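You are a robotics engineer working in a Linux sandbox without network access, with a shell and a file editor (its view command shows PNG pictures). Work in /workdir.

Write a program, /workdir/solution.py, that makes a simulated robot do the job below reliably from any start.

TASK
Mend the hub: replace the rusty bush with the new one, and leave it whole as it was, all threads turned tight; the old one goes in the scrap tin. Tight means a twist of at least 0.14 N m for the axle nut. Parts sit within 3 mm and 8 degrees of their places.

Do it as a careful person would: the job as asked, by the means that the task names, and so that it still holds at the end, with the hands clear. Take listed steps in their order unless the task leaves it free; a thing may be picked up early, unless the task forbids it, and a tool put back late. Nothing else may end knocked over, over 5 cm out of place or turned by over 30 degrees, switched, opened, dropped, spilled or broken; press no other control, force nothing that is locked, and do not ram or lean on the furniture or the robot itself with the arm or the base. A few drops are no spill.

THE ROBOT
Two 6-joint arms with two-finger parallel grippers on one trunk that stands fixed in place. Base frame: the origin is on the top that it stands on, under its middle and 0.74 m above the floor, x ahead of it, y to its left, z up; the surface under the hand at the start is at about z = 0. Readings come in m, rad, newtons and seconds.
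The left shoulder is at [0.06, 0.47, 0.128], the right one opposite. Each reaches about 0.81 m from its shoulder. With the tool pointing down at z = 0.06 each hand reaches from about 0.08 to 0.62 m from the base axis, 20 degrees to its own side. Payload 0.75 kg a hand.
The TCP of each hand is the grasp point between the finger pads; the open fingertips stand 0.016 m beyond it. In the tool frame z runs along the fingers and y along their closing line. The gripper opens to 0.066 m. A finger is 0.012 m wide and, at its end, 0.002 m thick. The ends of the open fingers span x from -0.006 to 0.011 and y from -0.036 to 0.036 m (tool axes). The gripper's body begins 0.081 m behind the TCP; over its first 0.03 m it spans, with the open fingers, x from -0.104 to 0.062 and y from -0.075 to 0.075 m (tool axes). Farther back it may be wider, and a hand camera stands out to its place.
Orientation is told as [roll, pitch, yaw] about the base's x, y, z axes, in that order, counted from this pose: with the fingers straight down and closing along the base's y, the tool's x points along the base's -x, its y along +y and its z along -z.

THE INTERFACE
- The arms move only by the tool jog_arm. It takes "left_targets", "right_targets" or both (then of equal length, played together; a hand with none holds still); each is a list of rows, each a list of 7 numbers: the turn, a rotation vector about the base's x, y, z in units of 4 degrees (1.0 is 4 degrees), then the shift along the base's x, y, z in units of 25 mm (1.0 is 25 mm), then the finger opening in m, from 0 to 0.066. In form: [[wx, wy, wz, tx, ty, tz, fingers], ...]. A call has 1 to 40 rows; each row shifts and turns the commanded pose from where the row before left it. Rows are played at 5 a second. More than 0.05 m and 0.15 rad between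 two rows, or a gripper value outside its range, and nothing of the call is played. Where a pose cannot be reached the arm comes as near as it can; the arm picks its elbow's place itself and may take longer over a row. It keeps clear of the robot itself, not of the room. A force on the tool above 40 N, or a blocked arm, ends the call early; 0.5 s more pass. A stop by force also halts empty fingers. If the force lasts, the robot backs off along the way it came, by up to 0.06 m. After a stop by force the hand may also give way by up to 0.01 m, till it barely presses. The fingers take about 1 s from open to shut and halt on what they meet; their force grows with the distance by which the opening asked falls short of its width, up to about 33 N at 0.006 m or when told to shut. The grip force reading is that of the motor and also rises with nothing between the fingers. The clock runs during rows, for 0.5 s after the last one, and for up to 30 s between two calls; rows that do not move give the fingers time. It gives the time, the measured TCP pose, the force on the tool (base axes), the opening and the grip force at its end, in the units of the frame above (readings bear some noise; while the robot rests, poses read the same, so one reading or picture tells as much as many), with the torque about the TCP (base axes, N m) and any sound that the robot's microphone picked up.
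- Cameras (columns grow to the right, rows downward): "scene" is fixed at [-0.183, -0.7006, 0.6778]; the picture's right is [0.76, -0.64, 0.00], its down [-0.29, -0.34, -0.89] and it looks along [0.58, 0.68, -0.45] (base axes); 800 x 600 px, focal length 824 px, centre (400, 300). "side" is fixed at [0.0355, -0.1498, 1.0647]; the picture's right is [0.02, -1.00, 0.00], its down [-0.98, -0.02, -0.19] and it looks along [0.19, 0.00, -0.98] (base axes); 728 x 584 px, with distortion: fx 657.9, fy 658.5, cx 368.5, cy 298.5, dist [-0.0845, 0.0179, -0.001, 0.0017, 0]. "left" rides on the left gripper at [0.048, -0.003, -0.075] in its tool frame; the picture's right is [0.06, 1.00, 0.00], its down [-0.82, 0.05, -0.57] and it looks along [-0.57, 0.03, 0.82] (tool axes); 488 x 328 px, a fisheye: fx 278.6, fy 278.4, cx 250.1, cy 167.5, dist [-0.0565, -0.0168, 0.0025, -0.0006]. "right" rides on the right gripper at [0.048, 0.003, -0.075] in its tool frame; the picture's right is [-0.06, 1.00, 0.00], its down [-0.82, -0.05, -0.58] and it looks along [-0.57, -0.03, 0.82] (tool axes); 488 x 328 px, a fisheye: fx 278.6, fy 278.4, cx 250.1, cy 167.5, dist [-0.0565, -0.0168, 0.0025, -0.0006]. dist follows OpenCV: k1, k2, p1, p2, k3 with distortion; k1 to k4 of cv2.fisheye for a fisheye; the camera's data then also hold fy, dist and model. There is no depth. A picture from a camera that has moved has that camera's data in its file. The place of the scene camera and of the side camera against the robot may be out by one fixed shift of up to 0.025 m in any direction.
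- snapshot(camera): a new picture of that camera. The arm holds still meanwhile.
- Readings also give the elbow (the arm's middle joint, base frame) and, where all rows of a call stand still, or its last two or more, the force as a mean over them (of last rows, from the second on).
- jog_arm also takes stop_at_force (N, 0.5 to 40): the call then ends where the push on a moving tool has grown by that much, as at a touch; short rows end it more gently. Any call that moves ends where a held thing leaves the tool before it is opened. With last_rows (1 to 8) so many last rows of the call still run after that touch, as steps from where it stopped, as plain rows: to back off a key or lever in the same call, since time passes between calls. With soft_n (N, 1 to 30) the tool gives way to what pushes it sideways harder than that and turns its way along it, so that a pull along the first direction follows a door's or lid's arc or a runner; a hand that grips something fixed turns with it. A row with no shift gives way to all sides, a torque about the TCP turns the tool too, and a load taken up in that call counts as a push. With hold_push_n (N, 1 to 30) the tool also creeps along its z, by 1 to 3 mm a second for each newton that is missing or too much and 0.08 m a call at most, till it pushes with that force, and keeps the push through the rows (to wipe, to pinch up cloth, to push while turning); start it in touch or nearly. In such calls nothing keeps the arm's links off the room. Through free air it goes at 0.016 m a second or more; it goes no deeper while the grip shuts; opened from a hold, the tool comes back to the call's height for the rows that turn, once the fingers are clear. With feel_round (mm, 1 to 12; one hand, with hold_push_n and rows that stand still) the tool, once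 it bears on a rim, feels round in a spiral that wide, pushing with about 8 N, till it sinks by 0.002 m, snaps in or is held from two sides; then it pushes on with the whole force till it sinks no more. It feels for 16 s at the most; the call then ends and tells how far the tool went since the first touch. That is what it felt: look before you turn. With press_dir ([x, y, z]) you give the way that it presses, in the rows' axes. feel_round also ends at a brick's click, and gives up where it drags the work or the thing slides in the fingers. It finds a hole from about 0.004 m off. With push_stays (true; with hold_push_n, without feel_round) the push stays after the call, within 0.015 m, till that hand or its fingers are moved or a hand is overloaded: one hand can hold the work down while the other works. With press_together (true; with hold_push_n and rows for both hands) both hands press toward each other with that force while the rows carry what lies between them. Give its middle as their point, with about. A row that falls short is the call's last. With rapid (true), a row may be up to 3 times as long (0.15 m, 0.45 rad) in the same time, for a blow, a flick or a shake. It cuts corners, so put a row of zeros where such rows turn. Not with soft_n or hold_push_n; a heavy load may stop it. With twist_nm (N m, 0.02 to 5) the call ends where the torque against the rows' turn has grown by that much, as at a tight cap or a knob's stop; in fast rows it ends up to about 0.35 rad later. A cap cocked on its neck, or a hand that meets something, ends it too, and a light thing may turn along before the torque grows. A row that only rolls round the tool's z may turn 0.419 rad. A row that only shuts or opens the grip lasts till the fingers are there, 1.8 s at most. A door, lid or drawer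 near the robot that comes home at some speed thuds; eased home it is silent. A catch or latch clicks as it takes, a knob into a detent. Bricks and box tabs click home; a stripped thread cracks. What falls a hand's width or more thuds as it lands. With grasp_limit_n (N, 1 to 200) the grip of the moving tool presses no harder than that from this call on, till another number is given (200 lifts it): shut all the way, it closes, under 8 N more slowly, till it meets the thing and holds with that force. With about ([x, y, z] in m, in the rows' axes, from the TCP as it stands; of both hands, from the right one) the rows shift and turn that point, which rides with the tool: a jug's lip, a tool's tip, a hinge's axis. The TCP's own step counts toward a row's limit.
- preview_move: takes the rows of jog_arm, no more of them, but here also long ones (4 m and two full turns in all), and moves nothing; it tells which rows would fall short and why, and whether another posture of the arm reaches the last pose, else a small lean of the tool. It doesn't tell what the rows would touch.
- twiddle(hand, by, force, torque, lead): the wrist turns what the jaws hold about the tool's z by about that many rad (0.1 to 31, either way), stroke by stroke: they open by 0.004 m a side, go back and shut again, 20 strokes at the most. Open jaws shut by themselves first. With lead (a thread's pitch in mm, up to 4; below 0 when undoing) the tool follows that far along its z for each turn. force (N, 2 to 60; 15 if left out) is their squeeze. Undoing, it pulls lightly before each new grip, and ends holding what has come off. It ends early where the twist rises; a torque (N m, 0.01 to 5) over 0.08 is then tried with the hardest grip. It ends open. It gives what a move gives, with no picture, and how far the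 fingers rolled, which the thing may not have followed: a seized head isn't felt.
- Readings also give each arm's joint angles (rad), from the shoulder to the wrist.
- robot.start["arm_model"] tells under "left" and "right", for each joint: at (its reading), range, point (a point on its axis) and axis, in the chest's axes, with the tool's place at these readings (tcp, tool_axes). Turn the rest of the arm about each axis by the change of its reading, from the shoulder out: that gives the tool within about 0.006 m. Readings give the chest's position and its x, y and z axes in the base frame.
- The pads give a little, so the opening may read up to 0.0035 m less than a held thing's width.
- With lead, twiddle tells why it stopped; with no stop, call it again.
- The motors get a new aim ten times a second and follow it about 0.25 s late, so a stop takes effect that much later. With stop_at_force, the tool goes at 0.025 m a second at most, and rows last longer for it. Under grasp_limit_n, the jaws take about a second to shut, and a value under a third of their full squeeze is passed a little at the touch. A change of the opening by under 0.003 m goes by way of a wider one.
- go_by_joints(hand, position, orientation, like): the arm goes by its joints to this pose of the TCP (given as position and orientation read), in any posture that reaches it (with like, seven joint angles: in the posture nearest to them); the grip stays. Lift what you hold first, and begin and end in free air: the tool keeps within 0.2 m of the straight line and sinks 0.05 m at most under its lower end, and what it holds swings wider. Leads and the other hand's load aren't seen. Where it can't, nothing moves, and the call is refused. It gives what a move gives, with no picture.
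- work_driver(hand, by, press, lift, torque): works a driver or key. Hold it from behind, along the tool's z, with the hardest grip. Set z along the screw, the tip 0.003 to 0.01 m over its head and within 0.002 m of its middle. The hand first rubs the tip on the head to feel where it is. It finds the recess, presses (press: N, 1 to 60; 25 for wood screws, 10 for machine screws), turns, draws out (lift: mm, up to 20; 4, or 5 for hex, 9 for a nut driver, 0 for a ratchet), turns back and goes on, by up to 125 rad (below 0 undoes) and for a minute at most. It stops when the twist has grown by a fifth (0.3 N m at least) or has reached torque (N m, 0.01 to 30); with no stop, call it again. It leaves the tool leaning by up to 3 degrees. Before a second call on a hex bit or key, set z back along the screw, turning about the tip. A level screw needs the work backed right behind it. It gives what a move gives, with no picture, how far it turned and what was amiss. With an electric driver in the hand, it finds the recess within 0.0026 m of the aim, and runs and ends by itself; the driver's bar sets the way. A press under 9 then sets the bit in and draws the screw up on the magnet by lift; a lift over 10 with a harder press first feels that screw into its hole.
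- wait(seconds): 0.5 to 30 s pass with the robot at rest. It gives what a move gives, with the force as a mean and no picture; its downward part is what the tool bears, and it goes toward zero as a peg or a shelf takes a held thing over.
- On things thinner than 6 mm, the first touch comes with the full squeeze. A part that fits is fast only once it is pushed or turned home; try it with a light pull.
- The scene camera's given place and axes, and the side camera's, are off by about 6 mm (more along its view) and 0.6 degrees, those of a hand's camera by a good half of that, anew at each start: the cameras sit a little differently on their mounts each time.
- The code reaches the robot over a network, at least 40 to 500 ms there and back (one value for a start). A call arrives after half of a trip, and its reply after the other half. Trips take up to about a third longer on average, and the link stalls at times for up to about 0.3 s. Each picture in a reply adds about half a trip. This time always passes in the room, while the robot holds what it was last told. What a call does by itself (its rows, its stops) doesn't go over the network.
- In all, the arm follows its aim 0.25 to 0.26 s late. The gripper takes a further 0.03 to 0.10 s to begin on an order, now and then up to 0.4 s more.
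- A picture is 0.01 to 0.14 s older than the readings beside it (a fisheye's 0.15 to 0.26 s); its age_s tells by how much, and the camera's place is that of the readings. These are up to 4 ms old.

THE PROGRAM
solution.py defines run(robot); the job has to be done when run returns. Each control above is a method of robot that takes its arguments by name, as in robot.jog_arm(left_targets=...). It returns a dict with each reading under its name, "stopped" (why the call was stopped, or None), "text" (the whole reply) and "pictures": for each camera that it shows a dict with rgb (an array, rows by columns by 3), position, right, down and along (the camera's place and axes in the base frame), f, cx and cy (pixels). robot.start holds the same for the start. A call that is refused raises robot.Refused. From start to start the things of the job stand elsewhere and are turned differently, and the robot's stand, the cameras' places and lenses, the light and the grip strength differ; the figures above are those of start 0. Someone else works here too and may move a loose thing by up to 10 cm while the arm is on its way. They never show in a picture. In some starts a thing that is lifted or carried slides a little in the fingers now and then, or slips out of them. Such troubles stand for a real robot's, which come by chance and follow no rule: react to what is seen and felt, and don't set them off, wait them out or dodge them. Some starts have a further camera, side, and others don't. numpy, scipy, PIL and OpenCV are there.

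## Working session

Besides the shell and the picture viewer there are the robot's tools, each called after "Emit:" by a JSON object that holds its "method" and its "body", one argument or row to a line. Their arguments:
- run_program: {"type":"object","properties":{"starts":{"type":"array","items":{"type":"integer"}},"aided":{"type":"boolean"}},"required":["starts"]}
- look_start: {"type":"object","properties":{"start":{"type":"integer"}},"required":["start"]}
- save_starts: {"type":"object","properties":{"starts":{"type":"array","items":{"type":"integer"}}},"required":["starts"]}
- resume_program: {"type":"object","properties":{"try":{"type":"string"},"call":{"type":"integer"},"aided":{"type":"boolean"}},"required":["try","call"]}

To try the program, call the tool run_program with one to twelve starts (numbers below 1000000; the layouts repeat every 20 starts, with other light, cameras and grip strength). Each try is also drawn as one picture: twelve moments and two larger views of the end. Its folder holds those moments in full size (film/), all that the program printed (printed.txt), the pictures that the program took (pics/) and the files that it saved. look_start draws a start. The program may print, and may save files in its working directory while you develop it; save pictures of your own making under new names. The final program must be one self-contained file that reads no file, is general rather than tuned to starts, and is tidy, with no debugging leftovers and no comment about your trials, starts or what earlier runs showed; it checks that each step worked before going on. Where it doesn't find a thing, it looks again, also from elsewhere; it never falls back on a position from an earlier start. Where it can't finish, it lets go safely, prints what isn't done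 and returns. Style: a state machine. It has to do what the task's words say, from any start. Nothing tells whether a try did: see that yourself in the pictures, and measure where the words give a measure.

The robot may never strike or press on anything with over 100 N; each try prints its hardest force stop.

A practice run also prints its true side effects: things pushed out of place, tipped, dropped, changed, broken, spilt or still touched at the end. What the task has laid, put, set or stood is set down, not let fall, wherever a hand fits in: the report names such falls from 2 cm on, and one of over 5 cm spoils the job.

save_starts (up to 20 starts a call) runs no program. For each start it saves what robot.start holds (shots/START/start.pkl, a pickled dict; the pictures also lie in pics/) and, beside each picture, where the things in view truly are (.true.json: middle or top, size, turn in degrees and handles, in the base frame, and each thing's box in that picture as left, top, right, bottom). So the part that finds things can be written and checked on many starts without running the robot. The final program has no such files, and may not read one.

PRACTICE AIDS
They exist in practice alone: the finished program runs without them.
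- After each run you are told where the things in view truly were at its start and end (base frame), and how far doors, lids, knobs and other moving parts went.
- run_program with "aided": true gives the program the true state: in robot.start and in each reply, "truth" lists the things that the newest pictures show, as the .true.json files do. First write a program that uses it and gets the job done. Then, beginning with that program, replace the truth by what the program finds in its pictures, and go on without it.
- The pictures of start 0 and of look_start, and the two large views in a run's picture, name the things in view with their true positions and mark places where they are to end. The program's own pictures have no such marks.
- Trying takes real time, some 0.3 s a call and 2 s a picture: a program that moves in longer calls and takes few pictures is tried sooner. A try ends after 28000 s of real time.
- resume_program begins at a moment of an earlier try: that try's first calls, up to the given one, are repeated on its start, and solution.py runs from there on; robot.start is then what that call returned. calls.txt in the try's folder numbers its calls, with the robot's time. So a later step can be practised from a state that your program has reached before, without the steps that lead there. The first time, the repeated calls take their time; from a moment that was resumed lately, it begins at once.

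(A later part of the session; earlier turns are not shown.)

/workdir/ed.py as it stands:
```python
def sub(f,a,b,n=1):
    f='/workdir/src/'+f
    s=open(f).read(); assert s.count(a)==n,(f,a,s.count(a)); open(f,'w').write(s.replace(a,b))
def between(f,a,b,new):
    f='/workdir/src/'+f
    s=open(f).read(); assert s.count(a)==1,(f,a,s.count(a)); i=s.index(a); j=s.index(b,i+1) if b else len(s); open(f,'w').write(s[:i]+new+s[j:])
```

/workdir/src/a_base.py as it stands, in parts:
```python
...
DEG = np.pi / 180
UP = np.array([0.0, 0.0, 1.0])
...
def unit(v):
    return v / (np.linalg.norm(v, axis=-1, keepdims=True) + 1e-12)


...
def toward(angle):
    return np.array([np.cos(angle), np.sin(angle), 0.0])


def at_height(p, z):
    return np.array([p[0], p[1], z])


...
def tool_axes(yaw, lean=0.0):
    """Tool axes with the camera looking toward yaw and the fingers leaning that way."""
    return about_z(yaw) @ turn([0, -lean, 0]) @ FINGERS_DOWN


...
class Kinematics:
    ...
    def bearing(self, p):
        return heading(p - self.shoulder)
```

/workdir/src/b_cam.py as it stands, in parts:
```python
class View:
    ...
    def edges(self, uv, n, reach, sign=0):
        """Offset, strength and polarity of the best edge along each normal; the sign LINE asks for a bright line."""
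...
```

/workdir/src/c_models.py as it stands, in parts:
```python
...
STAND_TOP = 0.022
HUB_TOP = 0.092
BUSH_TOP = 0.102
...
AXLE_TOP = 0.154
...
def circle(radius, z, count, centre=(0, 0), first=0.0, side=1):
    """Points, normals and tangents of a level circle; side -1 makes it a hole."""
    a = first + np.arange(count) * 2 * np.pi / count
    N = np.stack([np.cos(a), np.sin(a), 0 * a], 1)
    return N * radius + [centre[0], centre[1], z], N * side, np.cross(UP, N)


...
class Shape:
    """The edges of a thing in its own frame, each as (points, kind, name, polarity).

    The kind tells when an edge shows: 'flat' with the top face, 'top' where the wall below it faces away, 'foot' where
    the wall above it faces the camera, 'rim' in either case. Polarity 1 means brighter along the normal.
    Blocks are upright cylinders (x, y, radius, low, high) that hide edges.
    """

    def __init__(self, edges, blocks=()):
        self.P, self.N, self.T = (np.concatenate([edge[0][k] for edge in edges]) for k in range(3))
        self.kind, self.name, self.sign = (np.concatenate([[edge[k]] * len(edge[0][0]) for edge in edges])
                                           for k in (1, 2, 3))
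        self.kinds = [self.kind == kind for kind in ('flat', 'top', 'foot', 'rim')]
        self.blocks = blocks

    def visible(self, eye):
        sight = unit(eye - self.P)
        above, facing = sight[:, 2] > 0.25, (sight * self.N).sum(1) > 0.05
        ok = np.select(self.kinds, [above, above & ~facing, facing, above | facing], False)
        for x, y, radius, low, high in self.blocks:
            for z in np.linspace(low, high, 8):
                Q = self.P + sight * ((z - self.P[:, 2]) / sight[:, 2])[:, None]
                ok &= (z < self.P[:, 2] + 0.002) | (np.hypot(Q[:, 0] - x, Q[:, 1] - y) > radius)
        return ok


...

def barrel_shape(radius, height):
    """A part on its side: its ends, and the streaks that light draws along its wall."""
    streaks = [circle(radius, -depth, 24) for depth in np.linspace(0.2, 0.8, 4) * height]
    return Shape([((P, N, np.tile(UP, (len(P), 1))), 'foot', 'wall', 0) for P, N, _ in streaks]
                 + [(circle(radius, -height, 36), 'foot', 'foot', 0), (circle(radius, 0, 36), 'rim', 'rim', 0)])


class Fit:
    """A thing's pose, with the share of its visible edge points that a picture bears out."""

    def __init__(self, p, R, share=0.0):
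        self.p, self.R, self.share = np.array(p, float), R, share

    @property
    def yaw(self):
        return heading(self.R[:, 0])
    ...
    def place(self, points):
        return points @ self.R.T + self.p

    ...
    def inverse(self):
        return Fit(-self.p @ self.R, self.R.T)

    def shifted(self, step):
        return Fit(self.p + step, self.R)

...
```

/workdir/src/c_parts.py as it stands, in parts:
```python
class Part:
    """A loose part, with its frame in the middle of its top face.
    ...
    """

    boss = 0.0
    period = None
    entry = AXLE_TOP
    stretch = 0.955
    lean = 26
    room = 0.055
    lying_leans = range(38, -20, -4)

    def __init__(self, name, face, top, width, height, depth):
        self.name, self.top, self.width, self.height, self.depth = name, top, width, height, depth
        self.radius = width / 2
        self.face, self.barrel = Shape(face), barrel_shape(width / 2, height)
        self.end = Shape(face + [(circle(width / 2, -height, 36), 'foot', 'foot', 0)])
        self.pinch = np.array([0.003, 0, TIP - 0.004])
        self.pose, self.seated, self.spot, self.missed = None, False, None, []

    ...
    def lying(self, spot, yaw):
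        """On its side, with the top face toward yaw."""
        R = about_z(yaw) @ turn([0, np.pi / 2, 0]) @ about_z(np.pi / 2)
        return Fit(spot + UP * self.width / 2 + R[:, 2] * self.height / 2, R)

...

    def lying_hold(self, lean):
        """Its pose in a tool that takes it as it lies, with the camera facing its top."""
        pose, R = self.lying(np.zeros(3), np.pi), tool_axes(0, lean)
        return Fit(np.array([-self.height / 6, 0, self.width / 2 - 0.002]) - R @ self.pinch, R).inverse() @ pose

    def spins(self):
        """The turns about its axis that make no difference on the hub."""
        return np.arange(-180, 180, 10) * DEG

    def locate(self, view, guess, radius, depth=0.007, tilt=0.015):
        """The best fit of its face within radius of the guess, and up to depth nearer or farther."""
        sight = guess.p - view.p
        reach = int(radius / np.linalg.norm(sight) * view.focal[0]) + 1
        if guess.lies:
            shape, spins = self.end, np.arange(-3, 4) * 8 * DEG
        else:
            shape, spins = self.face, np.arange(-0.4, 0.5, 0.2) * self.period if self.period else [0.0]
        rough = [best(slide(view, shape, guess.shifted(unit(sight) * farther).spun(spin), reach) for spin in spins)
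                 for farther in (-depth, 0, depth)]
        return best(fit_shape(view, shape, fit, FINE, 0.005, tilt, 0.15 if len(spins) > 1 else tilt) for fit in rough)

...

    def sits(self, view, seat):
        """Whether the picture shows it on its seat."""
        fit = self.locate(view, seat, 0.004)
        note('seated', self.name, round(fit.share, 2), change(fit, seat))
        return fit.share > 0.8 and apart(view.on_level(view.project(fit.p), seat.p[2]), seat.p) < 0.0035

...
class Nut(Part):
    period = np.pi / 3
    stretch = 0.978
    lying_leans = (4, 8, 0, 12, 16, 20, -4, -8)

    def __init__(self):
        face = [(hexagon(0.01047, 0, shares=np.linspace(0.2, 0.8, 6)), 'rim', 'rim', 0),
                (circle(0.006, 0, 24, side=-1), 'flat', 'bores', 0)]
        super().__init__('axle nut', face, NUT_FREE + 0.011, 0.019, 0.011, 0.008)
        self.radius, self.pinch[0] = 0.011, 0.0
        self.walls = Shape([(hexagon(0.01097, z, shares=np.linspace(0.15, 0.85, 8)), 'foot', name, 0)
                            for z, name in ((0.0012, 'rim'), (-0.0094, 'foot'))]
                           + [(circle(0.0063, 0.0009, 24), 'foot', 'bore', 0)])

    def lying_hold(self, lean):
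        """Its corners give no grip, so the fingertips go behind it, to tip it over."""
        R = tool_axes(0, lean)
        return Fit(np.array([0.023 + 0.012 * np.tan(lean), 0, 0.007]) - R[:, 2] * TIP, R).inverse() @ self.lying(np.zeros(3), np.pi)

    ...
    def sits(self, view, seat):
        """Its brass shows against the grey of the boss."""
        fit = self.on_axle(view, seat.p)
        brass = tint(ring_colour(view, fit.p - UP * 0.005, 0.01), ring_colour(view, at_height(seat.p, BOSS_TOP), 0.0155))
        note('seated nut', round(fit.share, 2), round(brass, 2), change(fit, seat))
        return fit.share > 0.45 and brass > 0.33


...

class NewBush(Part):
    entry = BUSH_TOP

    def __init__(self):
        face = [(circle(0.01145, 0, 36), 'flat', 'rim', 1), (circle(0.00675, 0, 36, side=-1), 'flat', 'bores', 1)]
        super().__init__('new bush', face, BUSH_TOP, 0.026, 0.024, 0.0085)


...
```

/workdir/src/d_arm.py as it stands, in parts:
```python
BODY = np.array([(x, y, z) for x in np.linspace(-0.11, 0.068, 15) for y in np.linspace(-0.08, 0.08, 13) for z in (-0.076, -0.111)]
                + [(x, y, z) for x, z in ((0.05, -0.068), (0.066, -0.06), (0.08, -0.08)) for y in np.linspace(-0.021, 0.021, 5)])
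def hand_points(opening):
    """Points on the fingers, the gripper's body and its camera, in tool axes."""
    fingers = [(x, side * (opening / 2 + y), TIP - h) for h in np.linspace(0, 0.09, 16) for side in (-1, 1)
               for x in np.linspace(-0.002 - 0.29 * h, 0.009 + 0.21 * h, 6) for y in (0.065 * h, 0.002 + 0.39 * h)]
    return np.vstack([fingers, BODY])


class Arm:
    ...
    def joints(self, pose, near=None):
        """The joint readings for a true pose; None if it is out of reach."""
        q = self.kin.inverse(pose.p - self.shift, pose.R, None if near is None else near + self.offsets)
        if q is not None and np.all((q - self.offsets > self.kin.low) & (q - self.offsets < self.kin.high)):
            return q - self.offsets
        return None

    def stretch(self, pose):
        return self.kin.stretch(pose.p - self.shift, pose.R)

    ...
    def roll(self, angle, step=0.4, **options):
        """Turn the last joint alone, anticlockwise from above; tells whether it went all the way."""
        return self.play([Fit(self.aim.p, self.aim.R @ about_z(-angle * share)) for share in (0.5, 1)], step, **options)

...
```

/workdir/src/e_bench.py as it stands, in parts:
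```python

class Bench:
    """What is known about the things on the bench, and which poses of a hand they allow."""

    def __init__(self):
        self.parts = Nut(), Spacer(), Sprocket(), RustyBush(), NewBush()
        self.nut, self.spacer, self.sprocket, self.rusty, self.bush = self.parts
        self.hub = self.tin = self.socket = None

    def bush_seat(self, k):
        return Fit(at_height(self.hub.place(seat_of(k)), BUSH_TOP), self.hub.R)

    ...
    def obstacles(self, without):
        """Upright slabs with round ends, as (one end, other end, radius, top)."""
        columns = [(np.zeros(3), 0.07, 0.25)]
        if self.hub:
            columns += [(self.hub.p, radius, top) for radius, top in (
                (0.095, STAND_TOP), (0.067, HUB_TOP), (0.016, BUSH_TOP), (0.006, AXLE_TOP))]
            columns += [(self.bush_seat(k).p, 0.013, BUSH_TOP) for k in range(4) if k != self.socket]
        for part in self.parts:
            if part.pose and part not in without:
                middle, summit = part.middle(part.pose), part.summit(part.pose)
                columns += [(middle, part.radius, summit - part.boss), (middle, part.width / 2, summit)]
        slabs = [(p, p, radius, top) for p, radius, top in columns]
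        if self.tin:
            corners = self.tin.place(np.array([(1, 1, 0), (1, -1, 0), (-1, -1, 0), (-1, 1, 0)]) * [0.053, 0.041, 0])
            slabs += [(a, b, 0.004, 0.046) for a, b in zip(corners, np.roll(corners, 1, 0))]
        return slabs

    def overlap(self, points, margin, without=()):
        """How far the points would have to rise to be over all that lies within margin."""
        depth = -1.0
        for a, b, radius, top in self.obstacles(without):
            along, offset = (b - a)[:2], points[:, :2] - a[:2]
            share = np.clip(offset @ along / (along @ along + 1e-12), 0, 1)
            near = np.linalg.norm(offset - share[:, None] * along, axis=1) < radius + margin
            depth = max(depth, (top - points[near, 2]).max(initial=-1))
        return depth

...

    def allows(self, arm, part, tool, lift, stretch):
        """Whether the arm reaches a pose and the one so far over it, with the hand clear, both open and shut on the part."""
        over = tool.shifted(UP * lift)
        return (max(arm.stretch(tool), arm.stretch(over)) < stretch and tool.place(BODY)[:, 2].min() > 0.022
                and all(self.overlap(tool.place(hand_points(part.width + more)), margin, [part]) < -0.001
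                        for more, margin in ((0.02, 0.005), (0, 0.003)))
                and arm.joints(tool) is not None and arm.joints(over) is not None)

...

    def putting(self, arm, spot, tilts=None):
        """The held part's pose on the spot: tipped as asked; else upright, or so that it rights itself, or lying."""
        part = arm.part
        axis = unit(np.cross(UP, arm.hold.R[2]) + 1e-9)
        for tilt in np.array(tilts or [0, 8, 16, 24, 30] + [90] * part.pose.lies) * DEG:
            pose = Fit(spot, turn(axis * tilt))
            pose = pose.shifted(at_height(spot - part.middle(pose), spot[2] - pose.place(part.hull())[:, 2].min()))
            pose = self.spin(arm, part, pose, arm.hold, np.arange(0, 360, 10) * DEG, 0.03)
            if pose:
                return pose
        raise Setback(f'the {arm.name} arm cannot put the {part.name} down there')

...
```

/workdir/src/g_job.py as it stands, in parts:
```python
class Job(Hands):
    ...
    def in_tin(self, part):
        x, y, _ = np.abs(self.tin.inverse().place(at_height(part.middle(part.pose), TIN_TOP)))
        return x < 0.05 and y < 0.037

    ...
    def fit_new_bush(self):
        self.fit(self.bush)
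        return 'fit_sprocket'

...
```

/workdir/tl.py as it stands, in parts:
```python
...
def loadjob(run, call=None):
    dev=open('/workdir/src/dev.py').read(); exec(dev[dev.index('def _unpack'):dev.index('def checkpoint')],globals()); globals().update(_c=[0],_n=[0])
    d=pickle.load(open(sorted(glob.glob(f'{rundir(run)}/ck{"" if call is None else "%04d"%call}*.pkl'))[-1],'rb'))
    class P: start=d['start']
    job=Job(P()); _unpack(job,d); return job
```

```bash
cd /workdir && cat t_lie.py tl.py sm.py ed.py && ls runs | tail -30
```

```text
from tl import *
rng=np.random.default_rng(0)
def trial(run):
    ck=sorted(glob.glob(f'runs/{run}/ck*fit_new_bush.pkl'))[0]
    job=loadjob(run,int(os.path.basename(ck)[2:6])); part=job.bush
    out=[]
    while len(out)<40:
        r=rng.uniform(0.078,0.22); a=rng.uniform(0,2*np.pi); p=job.hub.p+r*toward(a); p[2]=0.022 if r<0.085 else 0.012 if p[0]>0.2 else 0
        part.pose=part.lying(p,rng.uniform(0,2*np.pi))
        if not 0.1<p[0]<0.46 or job.overlap(at_height(p,0.024)[None],0.009,[part])>0: continue
        ok=any(job.lying_hold(arm,part) for arm in job.arms)
        extra=ok or (hasattr(job,'end_hold') and any(job.end_hold(arm,part) for arm in job.arms))
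        out.append((r,p[0],p[1],job.in_tin(part),ok,extra))
    return out
res=np.array([x for run in sys.argv[1:] for x in trial(run)],float)
for name,m in [('tin',res[:,3]>0)]+[(f'r {a}-{b}',(res[:,0]>a)&(res[:,0]<b)&(res[:,3]==0)) for a,b in ((0,.1),(.1,.12),(.12,.15),(.15,.3))]+[('x>.4',res[:,1]>.4),('x<.16',res[:,1]<.16)]:
    print(name,m.sum(),res[m,4].mean().round(2),res[m,5].mean().round(2))
import pickle, numpy as np, cv2, sys, glob, os, time
np.set_printoptions(precision=4, suppress=True, linewidth=200)
src=''.join(open('/workdir/src/'+f).read() for f in sorted(os.listdir('/workdir/src')) if f.endswith('.py') and f!='dev.py')
exec(compile(src,'solution','exec'),globals())
from mont import mont
def note(*a): print('   #',*a)
def change(a, b): return f'{np.round((a.p - b.p) * 1000, 1)} {np.round(turn_vector(a.R @ b.R.T) / DEG, 1)}'
def rundir(run):
    return sorted(glob.glob(f'/workdir/runs/{run}' if 'start' in run else f'/workdir/runs/{run}*'))[0] if not run.startswith('/') else run
def load(run,n):
    f=f'{rundir(run)}/snap{n:03d}'
    d=pickle.load(open(f+'.pkl','rb'))
    v=View.__new__(View); v.__dict__.update(d['view'])
    if not hasattr(v,'rgb'):
        v.rgb=cv2.imread(f+'.png')[...,::-1].copy(); v.clear=np.unpackbits(v.clear).reshape(v.rgb.shape[:2])>0
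    v.image=v.rgb.astype(np.float32); v.meta=d
    v.truth={t['name']:t for t in d['state'].get('truth',[])}
    return v
def moves(run):
    out=[]
    with open(rundir(run)+'/moves.pkl','rb') as f:
        while True:
            try: out.append(pickle.load(f))
            except EOFError: return out
def canvas(v,k=4):
    return cv2.resize(v.rgb[...,::-1],None,fx=k,fy=k,interpolation=cv2.INTER_CUBIC)
def dots(im,v,P,col=(0,255,0),k=4,r=1):
    for u in v.project(np.asarray(P)):
        cv2.circle(im,(int(round(((u[0]+.5)*k-.5)*16)),int(round(((u[1]+.5)*k-.5)*16))),int(r*16),col,-1,cv2.LINE_AA,4)
def draw(im,v,shape,f,col=(0,255,0),k=4,r=1):
    use=shape.visible((v.p-f.p)@f.R)
    dots(im,v,shape.P[use]@f.R.T+f.p,col,k,r)
def crop(im,v,p,half,k=4):
    u=((v.project(np.asarray(p))+.5)*k).astype(int); h=half*k
    pad=cv2.copyMakeBorder(im,h,h,h,h,cv2.BORDER_CONSTANT); u=np.clip(u,0,[im.shape[1],im.shape[0]])
    return pad[u[1]:u[1]+2*h,u[0]:u[0]+2*h].copy()
def label(im,t):
    cv2.putText(im,str(t),(3,14),0,.45,(0,0,0),3); cv2.putText(im,str(t),(3,14),0,.45,(255,255,255),1); return im
def loadjob(run, call=None):
    dev=open('/workdir/src/dev.py').read(); exec(dev[dev.index('def _unpack'):dev.index('def checkpoint')],globals()); globals().update(_c=[0],_n=[0])
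    d=pickle.load(open(sorted(glob.glob(f'{rundir(run)}/ck{"" if call is None else "%04d"%call}*.pkl'))[-1],'rb'))
    class P: start=d['start']
    job=Job(P()); _unpack(job,d); return job
import sys,glob,re,os
for d in sorted(glob.glob(f'/workdir/runs/{sys.argv[1]}*')):
    L=open(d+'/trace.txt').read().split('\n')
    print('==',os.path.basename(d))
    st=[re.search(r'===== (\w+) at call (\d+)',l).groups() for l in L if '=====' in l]
    print('  ',' '.join(f"{a.replace('take_off','off').replace('_','')[:9]}@{b}" for a,b in st))
    for key in ('twists','seen height','lowered','lift','seated','rust '):
        x=[l.strip()[2:] for l in L if l.strip().startswith('# '+key) or key=='seated' and '# nut seated' in l]
        if key=='lowered': x=[re.search(r'\[(.*?)\]',l).group(1).split()[-1] for l in x]
        if key=='lift': x=[l.split()[1]+'/'+l.strip(']').split()[-1] for l in x]
        if key=='seated': x=[' '.join(l.split('[')[0].split()[-2:]) for l in x]
        if key=='twists': x=[' '.join(l.strip('] ').split()[-5:]) for l in x]
        if key=='seen height': x=[l.split()[-1] for l in x]
        print('  ',key+':',' | '.join(x))
    low=[(l.strip()[2:34]) for l in L if re.match(r'\s+# (hub|in hand|recognise|nut) ',l) and (m:=re.search(r' (\d\.\d+) ',l)) and float(m.group(1))<0.65]
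    print('   low:',low[:12])
    g=[re.search(r'\[(.*?)\]',l).group(1).split() for l in L if '# grip' in l]
    if g: print('   grip worst xy %.1f z %.1f..%.1f'%(max((float(a)**2+float(b)**2)**.5 for a,b,c in g),min(float(c) for a,b,c in g),max(float(c) for a,b,c in g)),len(g))
def sub(f,a,b,n=1):
    f='/workdir/src/'+f
    s=open(f).read(); assert s.count(a)==n,(f,a,s.count(a)); open(f,'w').write(s.replace(a,b))
def between(f,a,b,new):
    f='/workdir/src/'+f
    s=open(f).read(); assert s.count(a)==1,(f,a,s.count(a)); i=s.index(a); j=s.index(b,i+1) if b else len(s); open(f,'w').write(s[:i]+new+s[j:])
035_start4
035_start5
035_start6
035_start9
036_start14
037_start100
037_start101
037_start102
037_start103
037_start106
037_start107
037_start108
037_start110
037_start113
037_start114
037_start116
037_start118
038_start104
038_start105
038_start106
038_start108
038_start109
038_start111
038_start112
038_start113
038_start115
038_start117
038_start119
038_start120
039_start109
```

View /workdir/start0/pics/000_scene.png

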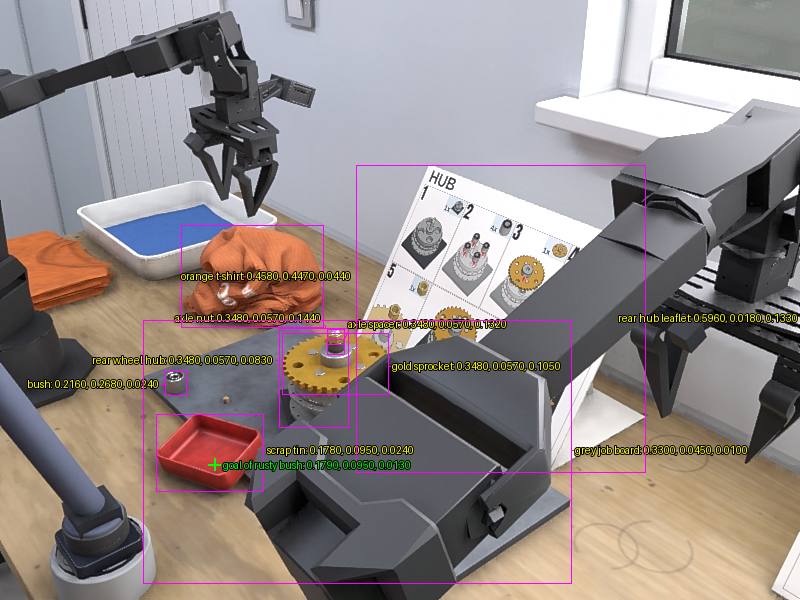

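```bash
cd /workdir && python3 mont.py v/m.png 2 1400 runs/037_start113/snap054.png runs/037_start113/snap055.png runs/037_start106/snap043.png runs/037_start106/snap045.png && cat mont.py && grep -n "slipped" runs/03[5-8]*/printed.txt | cut -c1-150
```

```text
import sys, cv2, numpy as np
def mont(ims, cols, out, w=None):
    ims=[cv2.imread(i) if isinstance(i,str) else i for i in ims]
    if w: ims=[cv2.resize(i,(w,int(i.shape[0]*w/i.shape[1])),interpolation=cv2.INTER_AREA if w<i.shape[1] else cv2.INTER_CUBIC) for i in ims]
    H=max(i.shape[0] for i in ims); W=max(i.shape[1] for i in ims)
    rows=(len(ims)+cols-1)//cols
    M=np.zeros((rows*H,cols*W,3),np.uint8)
    for k,i in enumerate(ims):
        r,c=divmod(k,cols); M[r*H:r*H+i.shape[0],c*W:c*W+i.shape[1]]=i
    cv2.imwrite(out,M)
if __name__=='__main__':
    mont(sys.argv[4:],int(sys.argv[2]),sys.argv[1],int(sys.argv[3]) or None)
runs/035_start12/printed.txt:1:[283] fit_sprocket: the sprocket slipped out
runs/035_start16/printed.txt:1:[177] take_off_sprocket: the sprocket slipped out
runs/035_start6/printed.txt:1:[208] fit_new_bush: the new bush slipped out
runs/037_start101/printed.txt:1:[217] fit_new_bush: the new bush slipped out
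runs/037_start106/printed.txt:1:[185] scrap_rusty_bush: the rusty bush slipped out
runs/037_start113/printed.txt:1:[222] fit_new_bush: the new bush slipped out
runs/037_start116/printed.txt:1:[182] take_off_sprocket: the sprocket slipped out
runs/037_start118/printed.txt:1:[257] fit_sprocket: the sprocket slipped out
runs/038_start109/printed.txt:1:[192] scrap_rusty_bush: the rusty bush slipped out
runs/038_start113/printed.txt:1:[241] fit_sprocket: the sprocket slipped out
runs/038_start115/printed.txt:1:[162] take_off_sprocket: the sprocket slipped out
```

View /workdir/v/m.png

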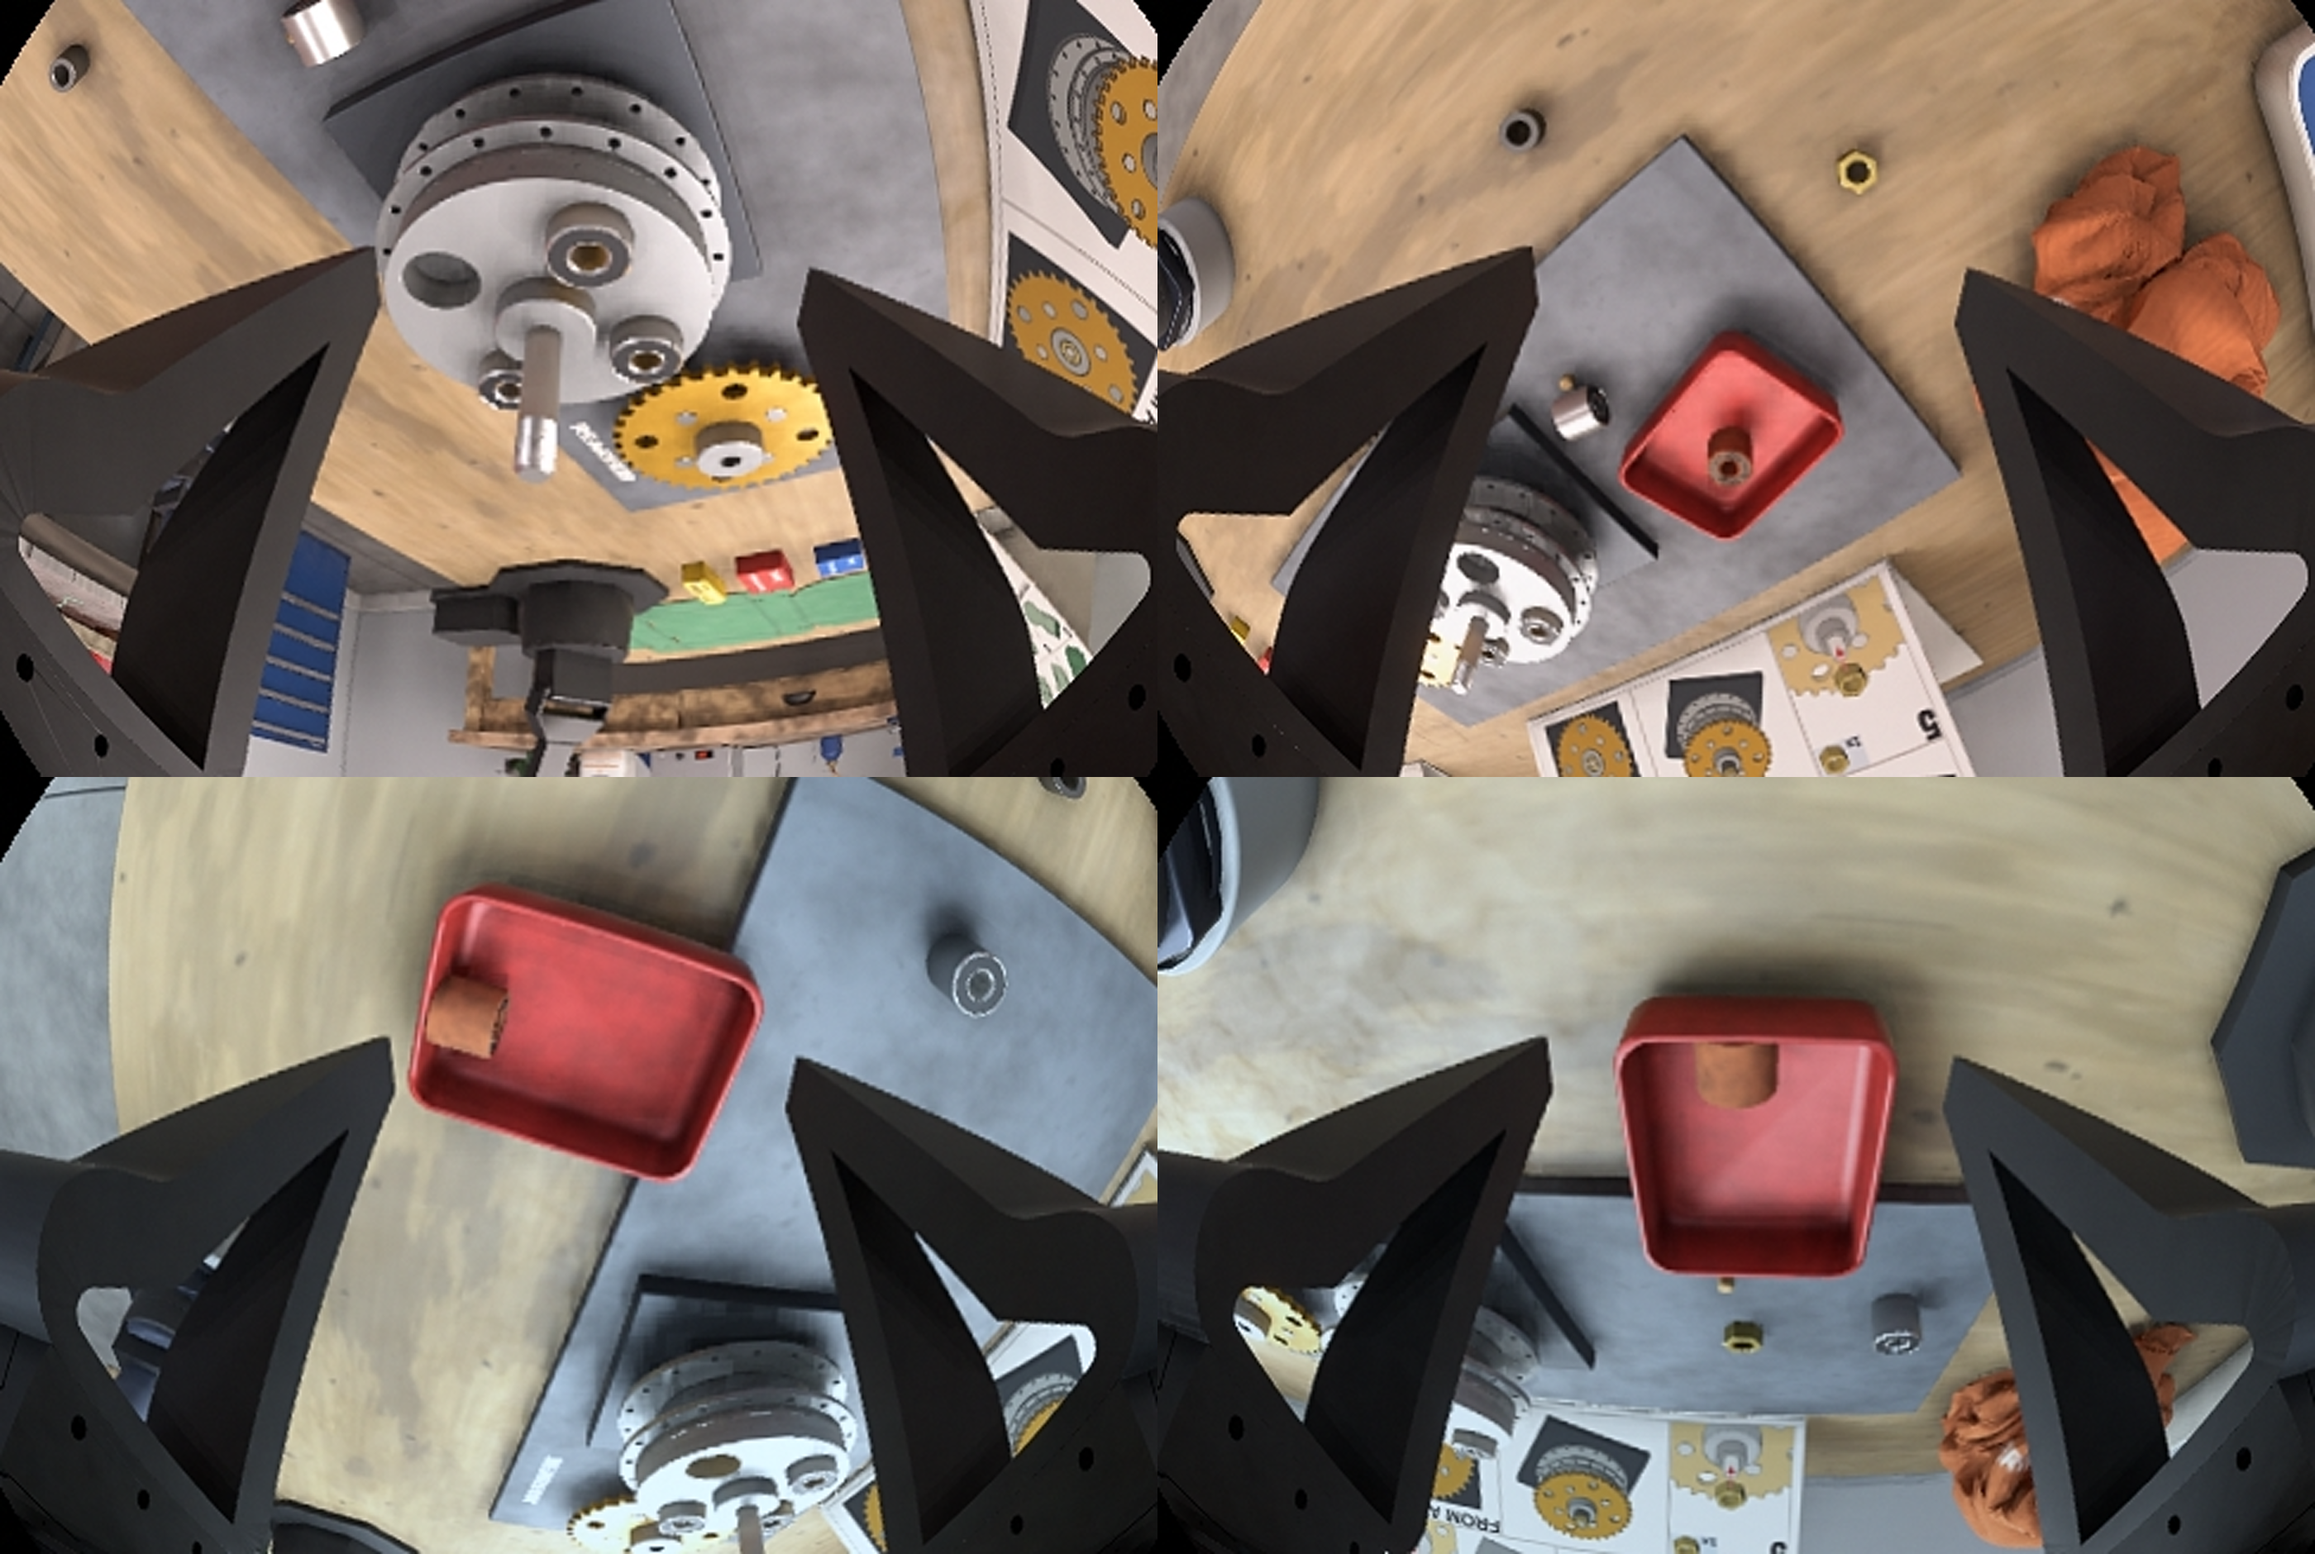

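```bash
cd /workdir && rm -rf old/src8 && cp -r src old/src8 && cat > e.py <<'EOF'
from ed import *
sub('e_bench.py','''

class Bench:''','''

def fence(frame, length, width, radius, top):
    """The four sides of a rectangle round a frame's origin, as obstacles."""
    corners = frame.place(np.array([(1, 1, 0), (1, -1, 0), (-1, -1, 0), (-1, 1, 0)]) * [length, width, 0] / 2)
    return [(a, b, radius, top) for a, b in zip(corners, np.roll(corners, 1, 0))]


class Bench:''')
between('e_bench.py','''        columns = [(np.zeros(3), 0.07, 0.25)]''','''    def overlap''','''        columns, fences = [(np.zeros(3), 0.07, 0.25)], []
        if self.hub:
            fences += fence(self.hub, 0.116, 0.116, 0.012, STAND_TOP)
            columns += [(self.hub.p, radius, top) for radius, top in (
                (0.066, 0.078), (0.057, HUB_TOP), (0.016, BUSH_TOP), (0.006, AXLE_TOP))]
            columns += [(self.bush_seat(k).p, 0.013, BUSH_TOP) for k in range(4) if k != self.socket]
        if self.tin:
            fences += fence(self.tin, 0.106, 0.082, 0.004, 0.046)
        for part in self.parts:
            if part.pose and part not in without:
                middle, summit = part.middle(part.pose), part.summit(part.pose)
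                columns += [(middle, part.radius, summit - part.boss), (middle, part.width / 2, summit)]
        return fences + [(p, p, radius, top) for p, radius, top in columns]

''')
sub('e_bench.py','''    def allows(self, arm, part, tool, lift, stretch):''','''    def allows(self, arm, part, tool, lift, stretch, margin=0.005):''')
sub('e_bench.py','''                and all(self.overlap(tool.place(hand_points(part.width + more)), margin, [part]) < -0.001
                        for more, margin in ((0.02, 0.005), (0, 0.003)))
''','''                and all(self.overlap(tool.place(hand_points(part.width + more)), margin - less, [part]) < -0.001
                        for more, less in ((0.02, 0), (0, 0.002)))
''')
between('e_bench.py','''    def lying_hold(self''','''    def putting''','''    def lying_hold(self, arm, part, margin):
        """The best way to get at the lying part, which also settles what end counts as its top; or None."""
        ends = sorted(part.ends(part.pose), key=lambda end: end.R[:, 2] @ toward(arm.kin.bearing(end.p)))
        ways = [(rank + 4 * (end is ends[1]), way, end) for end in ends for rank, way in enumerate(part.lying_ways)]
        for _, (yaw, lean), end in sorted(ways, key=lambda way: way[0]):
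            hold = part.lying_hold(yaw * DEG, lean * DEG)
            if self.allows(arm, part, end @ hold.inverse(), 0.04, part.stretch, margin):
                part.pose = end
                return hold
        return None

''')
sub('c_parts.py','''    lying_leans = range(38, -20, -4)
''','''    lying_ways = [(0, lean) for lean in range(38, -32, -4)]
''')
between('c_parts.py','''    def lying_hold(self, lean):
        """Its pose in a tool''','''    def spins''','''    def lying_hold(self, yaw, lean):
        """Its pose in a tool that takes it as it lies; at a yaw of 0 the camera faces its top."""
        pose, R = self.lying(np.zeros(3), np.pi), tool_axes(yaw, lean)
        pinch = np.array([-self.height / 6 * np.cos(yaw), 0, self.width / 2 - 0.002])
        return Fit(pinch - R @ self.pinch, R).inverse() @ pose

''')
sub('c_parts.py','''    lying_leans = (4, 8, 0, 12, 16, 20, -4, -8)''','''    lying_ways = [(0, lean) for lean in (4, 8, 0, 12, 16, 20, -4, -8)]''')
sub('c_parts.py','''    def lying_hold(self, lean):
        """Its corners give no grip, so the fingertips go behind it, to tip it over."""
        R = tool_axes(0, lean)''','''    def lying_hold(self, yaw, lean):
        """Its corners give no grip, so the fingertips go behind it, to tip it over."""
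        R = tool_axes(yaw, lean)''')
between('c_parts.py','''class NewBush(Part):''','''    def sits(self, view, seat):
        return rust''','''class Bush(Part):
    """Where the fingers have no room at its sides, a lying bush is taken from end to end."""

    entry = BUSH_TOP
    lying_ways = Part.lying_ways + [(90, lean) for lean in (8, 0, 16, -8, 24, -16, 32, -24, 38, -30)]

    def __init__(self, name, face):
        super().__init__(name, face, BUSH_TOP, 0.026, 0.024, 0.0085)


class NewBush(Bush):
    def __init__(self):
        super().__init__('new bush', [(circle(0.01145, 0, 36), 'flat', 'rim', 1),
                                      (circle(0.00675, 0, 36, side=-1), 'flat', 'bores', 1)])


class RustyBush(Bush):
    def __init__(self):
        super().__init__('rusty bush', [(circle(0.0125, 0, 36), 'rim', 'rim', 0),
                                        (circle(0.00505, 0, 16, side=-1), 'flat', 'bores', 0)])

''')
EOF
python3 e.py && cat > t_lie.py <<'EOF'
from tl import *
rng=np.random.default_rng(0)
def trial(run):
    ck=sorted(glob.glob(f'runs/{run}/ck*fit_new_bush.pkl'))[0]
    job=loadjob(run,int(os.path.basename(ck)[2:6])); part=job.bush
    out=[]
    while len(out)<50:
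        r=rng.uniform(0.078,0.2); a=rng.uniform(0,2*np.pi); p=job.hub.p+r*toward(a)
        if len(out)<8: p=job.tin.place(rng.uniform(-1,1,3)*[0.037,0.025,0]); r=1
        m=np.abs(job.hub.inverse().place(p)[:2]).max()
        if 0.07<m<0.083: continue
        p[2]=0.022 if m<0.07 else 0.012 if p[0]>0.2 else 0
        part.pose=part.lying(p,rng.uniform(0,2*np.pi))
        if not 0.1<p[0]<0.46 or job.overlap(at_height(p,0.024)[None],0.009,[part])>0: continue
        out.append((r,p[0],p[1],job.in_tin(part),*[any(job.lying_hold(arm,part,m) for arm in job.arms) for m in (0.005,0.001,-0.002)]))
    return out
res=np.array([x for run in sys.argv[1:] for x in trial(run)],float)
for name,m in [('tin',res[:,3]>0)]+[(f'r {a}-{b}',(res[:,0]>a)&(res[:,0]<b)&(res[:,3]==0)) for a,b in ((0,.1),(.1,.12),(.12,.15),(.15,.3))]+[('x>.4',res[:,1]>.4),('x<.16',res[:,1]<.16)]:
    print(name,m.sum(),res[m,4:].mean(0).round(2))
np.save('v/lie.npy',res)
EOF
time python3 t_lie.py 038_start113 038_start108 038_start104 038_start119 038_start112
```

```text
tin 50 [0.   0.04 0.24]
r 0-0.1 36 [0.53 0.61 0.69]
r 0.1-0.12 29 [0.79 0.9  0.93]
r 0.12-0.15 54 [0.98 0.98 1.  ]
r 0.15-0.3 81 [0.94 0.98 0.99]
x>.4 61 [0.72 0.79 0.85]
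x<.16 4 [0.75 0.75 1.  ]
real	1m10.205s
user	1m9.322s
sys	0m0.882s
```

```bash
cd /workdir && cat > e.py <<'EOF'
from ed import *
sub('e_bench.py','''0.004, 0.046)''','''0.004, 0.024 if self.tin in without else 0.046)''')
between('e_bench.py','''    def allows(self''','''    def spin''','''    def allows(self, arm, part, tool, lift, stretch, snug=False):
        """Whether the arm reaches a pose and the one so far over it, with the hand clear, both open and shut on the part.

        In a snug pose the hand may graze things, and the fingers' backs may nudge the tin aside.
        """
        over, without = tool.shifted(UP * lift), [part] + [self.tin] * snug
        return (max(arm.stretch(tool), arm.stretch(over)) < stretch and tool.place(BODY)[:, 2].min() > 0.022
                and all(self.overlap(tool.place(hand_points(part.width + more)), margin * (not snug), without) < -0.001
                        for more, margin in ((0.02, 0.005), (0, 0.003)))
                and arm.joints(tool) is not None and arm.joints(over) is not None)

''')
sub('e_bench.py','def lying_hold(self, arm, part, margin):','def lying_hold(self, arm, part, snug):')
sub('e_bench.py','0.04, part.stretch, margin):','0.04, part.stretch, snug):')
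sub('c_parts.py','''    lying_ways = Part.lying_ways + [(90, lean) for lean in (8, 0, 16, -8, 24, -16, 32, -24, 38, -30)]''','''    lying_ways = Part.lying_ways + [(yaw, lean) for yaw in (90, 15, -15, 75, 105)
                                    for lean in (8, 0, 16, -8, 24, -16, 32, -24, 38, -30)]''')
EOF
python3 e.py && sed -i 's/for m in (0.005,0.001,-0.002)/for m in (False,True)/' t_lie.py && time python3 t_lie.py 038_start113 038_start108 038_start104 038_start119 038_start112
```

```text
tin 50 [0.   0.66]
r 0-0.1 36 [0.61 0.92]
r 0.1-0.12 29 [0.93 0.93]
r 0.12-0.15 54 [1. 1.]
r 0.15-0.3 81 [0.98 1.  ]
x>.4 61 [0.8  0.92]
x<.16 4 [1. 1.]
real	1m24.586s
user	1m22.049s
sys	0m0.971s
```

```bash
cd /workdir && cat > e.py <<'EOF'
from ed import *
sub('c_models.py','''    The kind tells when an edge shows: 'flat' with the top face, 'top' where the wall below it faces away, 'foot' where
    the wall above it faces the camera, 'rim' in either case. Polarity 1 means brighter along the normal.
    Blocks are upright cylinders (x, y, radius, low, high) that hide edges.
''','''    The kind tells when an edge shows: 'flat' with the top face, 'top' where the wall below it faces away, 'foot' where
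    the wall above it faces the camera, 'rim' in either case, 'side' where the sight grazes the wall. Polarity 1 means
    brighter along the normal. Blocks are upright cylinders (x, y, radius, low, high) that hide edges.
''')
sub('c_models.py','''('flat', 'top', 'foot', 'rim')]''','''('flat', 'top', 'foot', 'rim', 'side')]''')
sub('c_models.py','''        above, facing = sight[:, 2] > 0.25, (sight * self.N).sum(1) > 0.05
        ok = np.select(self.kinds, [above, above & ~facing, facing, above | facing], False)
''','''        slant = (unit(sight * [1, 1, 0]) * self.N).sum(1)
        above, facing = sight[:, 2] > 0.25, (sight * self.N).sum(1) > 0.05
        ok = np.select(self.kinds, [above, above & ~facing, facing, above | facing, np.abs(slant) < 0.13], False)
''')
between('c_models.py','def barrel_shape','class Fit','''def barrel_shape(radius, height, kind):
    """A part on its side: its ends, and along its wall the outline ('side') or the streaks that light draws ('foot')."""
    lines = [circle(radius, -depth, 24) for depth in np.linspace(0.2, 0.8, 8 if kind == 'side' else 4) * height]
    return Shape([((P, N, np.tile(UP, (len(P), 1))), kind, 'wall', 0) for P, N, _ in lines]
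                 + [(circle(radius, -height, 36), 'foot', 'foot', 0), (circle(radius, 0, 36), 'rim', 'rim', 0)])


''')
sub('c_parts.py','''        self.face, self.barrel = Shape(face), barrel_shape(width / 2, height)
        self.end = Shape(face + [(circle(width / 2, -height, 36), 'foot', 'foot', 0)])
''','''        self.face, self.end = Shape(face), Shape(face + [(circle(width / 2, -height, 36), 'foot', 'foot', 0)])
        self.barrel, self.side = (barrel_shape(width / 2, height, kind) for kind in ('foot', 'side'))
''')
sub('c_parts.py','''            shape, spins = self.end, np.arange(-3, 4) * 8 * DEG
''','''            shape, spins = self.end if unit(sight) @ guess.R[:, 2] < -0.4 else self.side, np.arange(-3, 4) * 8 * DEG
''')
sub('c_parts.py','''        self.radius, self.pinch[0] = 0.011, 0.0
''','''        self.radius, self.pinch[0], self.side = 0.011, 0.0, self.end
''')
EOF
python3 e.py; grep -n "scan\|recognise\|snap" runs/037_start106/trace.txt | sed -n 55,100p | cut -c1-260; grep -n "scan\|recognise\|snap" runs/037_start107/trace.txt | sed -n 5,24p | cut -c1-260
```

```text
280:   # recognise rusty bush 0.46 [-4.5 -0.4  6.3] [-0.  -0.   4.5]
282:197 snap46 l
283:   # scan [0.18 0.14 0.01] [(array([0.283, 0.263, 0.024]), 0.9), (array([0.297, 0.185, 0.036]), 0.49), (array([0.102, 0.146, 0.024]), 0.54), (array([0.187, 0.21 , 0.023]), 0.44), (array([0.117, 0.169, 0.019]), 0.49), (array([0.116, 0.194, 0.019]), 0.33), (
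285:199 snap47 l
286:   # recognise rusty bush 0.46 [-3.4  2.1  6. ] [ 0.  -0.1  2.5]
289:202 snap48 l
290:   # recognise rusty bush 0.43 [-9.7  7.7 -5.6] [ -0.    0.3 -24.6]
292:204 snap49 l
293:   # scan [0.18 0.28 0.01] [(array([0.274, 0.258, 0.033]), 0.73), (array([0.28 , 0.369, 0.023]), 0.54), (array([0.301, 0.187, 0.032]), 0.37), (array([0.26 , 0.271, 0.024]), 0.52), (array([0.28 , 0.267, 0.019]), 0.38), (array([0.252, 0.258, 0.019]), 0.36), 
295:206 snap50 l
296:   # scan [0.18 0.   0.01] [(array([0.225, 0.063, 0.023]), 0.5), (array([0.267, 0.039, 0.024]), 0.58), (array([ 0.024, -0.016,  0.025]), 0.46), (array([ 0.243, -0.028,  0.025]), 0.4), (array([ 0.224, -0.125,  0.019]), 0.25), (array([ 0.253, -0.048,  0.019]
298:208 snap51 l
299:   # scan [0.36 0.14 0.01] [(array([0.309, 0.186, 0.019]), 0.52), (array([0.471, 0.227, 0.036]), 0.67), (array([0.47 , 0.062, 0.036]), 0.52), (array([0.505, 0.145, 0.031]), 0.57), (array([0.294, 0.191, 0.019]), 0.3), (array([0.321, 0.184, 0.019]), 0.3), (a
301:210 snap52 l
302:   # scan [0.36 0.28 0.01] [(array([0.272, 0.26 , 0.032]), 0.77), (array([0.379, 0.429, 0.026]), 0.52), (array([0.309, 0.186, 0.023]), 0.44), (array([0.407, 0.379, 0.035]), 0.5), (array([0.285, 0.253, 0.019]), 0.35), (array([0.363, 0.437, 0.019]), 0.34), (
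304:212 snap53 l
305:   # recognise rusty bush 0.47 [-20.2  -1.4   2.9] [ 0.   0.  -3.2]
307:214 snap54 l
308:   # scan [0.18 0.42 0.01] [(array([0.284, 0.371, 0.029]), 0.6), (array([0.265, 0.279, 0.038]), 0.58), (array([0.339, 0.431, 0.03 ]), 0.52), (array([0.141, 0.419, 0.038]), 0.23), (array([0.293, 0.38 , 0.019]), 0.25), (array([0.275, 0.361, 0.019]), 0.24), (
310:216 snap55 l
311:   # recognise rusty bush 0.48 [-2.6  2.7 -6.4] [0.  0.1 0. ]
313:218 snap56 l
314:   # recognise rusty bush 0.77 [  7.1 -18.5  -3.6] [-0.  0.  0.]
316:220 snap57 l
317:   # scan [0.36 0.   0.01] [(array([ 0.346, -0.081,  0.037]), 0.54), (array([ 0.335, -0.136,  0.028]), 0.45), (array([0.336, 0.003, 0.036]), 0.4), (array([ 0.474, -0.015,  0.037]), 0.52), (array([ 0.35 , -0.   ,  0.019]), 0.29), (array([ 0.372, -0.111,  0.
319:222 snap58 l
320:   # scan [0.36 0.42 0.01] [(array([0.266, 0.287, 0.036]), 0.6), (array([0.285, 0.375, 0.025]), 0.56), (array([0.377, 0.401, 0.034]), 0.46), (array([0.372, 0.428, 0.025]), 0.48), (array([0.281, 0.273, 0.019]), 0.48), (array([0.375, 0.409, 0.019]), 0.32), (
322:224 snap59 l
323:   # recognise rusty bush 0.44 [-5.7 -8.5  5.5] [-0.  0. -0.]
325:226 snap60 l
326:   # recognise rusty bush 0.46 [  5.2 -10.4   7.2] [ -0.3  -0.3 -21.1]
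328:228 snap61 l
329:   # recognise rusty bush 0.34 [14.5 -8.4  6.5] [-0.1 -0.  27.1]
332:231 snap62 r
333:   # scan [ 0.18 -0.14  0.01] [(array([ 0.265, -0.002,  0.034]), 0.42), (array([ 0.312, -0.181,  0.036]), 0.65), (array([ 0.254, -0.01 ,  0.032]), 0.42), (array([ 0.223, -0.137,  0.022]), 0.29), (array([ 0.251, -0.058,  0.019]), 0.26), (array([ 0.219, -0.1
335:233 snap63 r
336:   # scan [ 0.36 -0.14  0.01] [(array([ 0.331, -0.179,  0.022]), 0.17), (array([ 0.389, -0.177,  0.02 ]), 0.35), (array([ 0.329, -0.122,  0.024]), 0.25), (array([ 0.274, -0.176,  0.03 ]), 0.3), (array([ 0.384, -0.19 ,  0.019]), 0.23), (array([ 0.487, -0.13
338:235 snap64 r
339:   # scan [ 0.18 -0.28  0.01] [(array([ 0.331, -0.228,  0.028]), 0.31), (array([ 0.275, -0.165,  0.024]), 0.33), (array([ 0.219, -0.205,  0.036]), 0.38), (array([ 0.204, -0.259,  0.036]), 0.27), (array([ 0.285, -0.19 ,  0.019]), 0.24), (array([ 0.332, -0.2
341:237 snap65 r
342:   # scan [ 0.36 -0.28  0.01] [(array([ 0.386, -0.174,  0.025]), 0.38), (array([ 0.271, -0.173,  0.024]), 0.27), (array([ 0.324, -0.229,  0.032]), 0.21), (array([ 0.234, -0.209,  0.035]), 0.44), (array([ 0.236, -0.205,  0.019]), 0.28), (array([ 0.26 , -0.1
344:239 snap66 r
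345:   # scan [ 0.36 -0.42  0.01] [(array([ 0.506, -0.47 ,  0.026]), 0.4), (array([ 0.295, -0.453,  0.027]), 0.48), (array([ 0.292, -0.267,  0.024]), 0.37), (array([ 0.294, -0.475,  0.028]), 0.38), (array([ 0.278, -0.564,  0.019]), 0.23), (array([ 0.29 , -0.44
350:242 snap67 l
351:   # recognise rusty bush 0.25 [17.8 -6.8  7.2] [-0. -0.  0.]
353:244 snap68 l
19:13 snap4 l
21:15 snap5 l
24:17 snap6 l
25:   # scan [0.26 0.19 0.01] [(array([0.181, 0.188, 0.03 ]), 0.26), (array([0.35 , 0.063, 0.024]), 0.44), (array([0.37 , 0.058, 0.026]), 0.46), (array([0.368, 0.269, 0.024]), 0.25), (array([0.19 , 0.172, 0.019]), 0.61), (array([0.353, 0.265, 0.019]), 0.27), (
27:19 snap7 l
28:   # recognise new bush 0.81 [  2.6 -12.3  -7.6] [0.  0.3 6.4]
31:22 snap8 r
36:25 snap9 l
39:27 snap10 l
44:30 snap11 l
50:34 snap12 l
61:42 snap13 l
69:47 snap14 l
78:53 snap15 l
88:60 snap16 l
96:65 snap17 l
105:71 snap18 l
114:77 snap19 l
126:86 snap20 l
139:94 snap21 l
```

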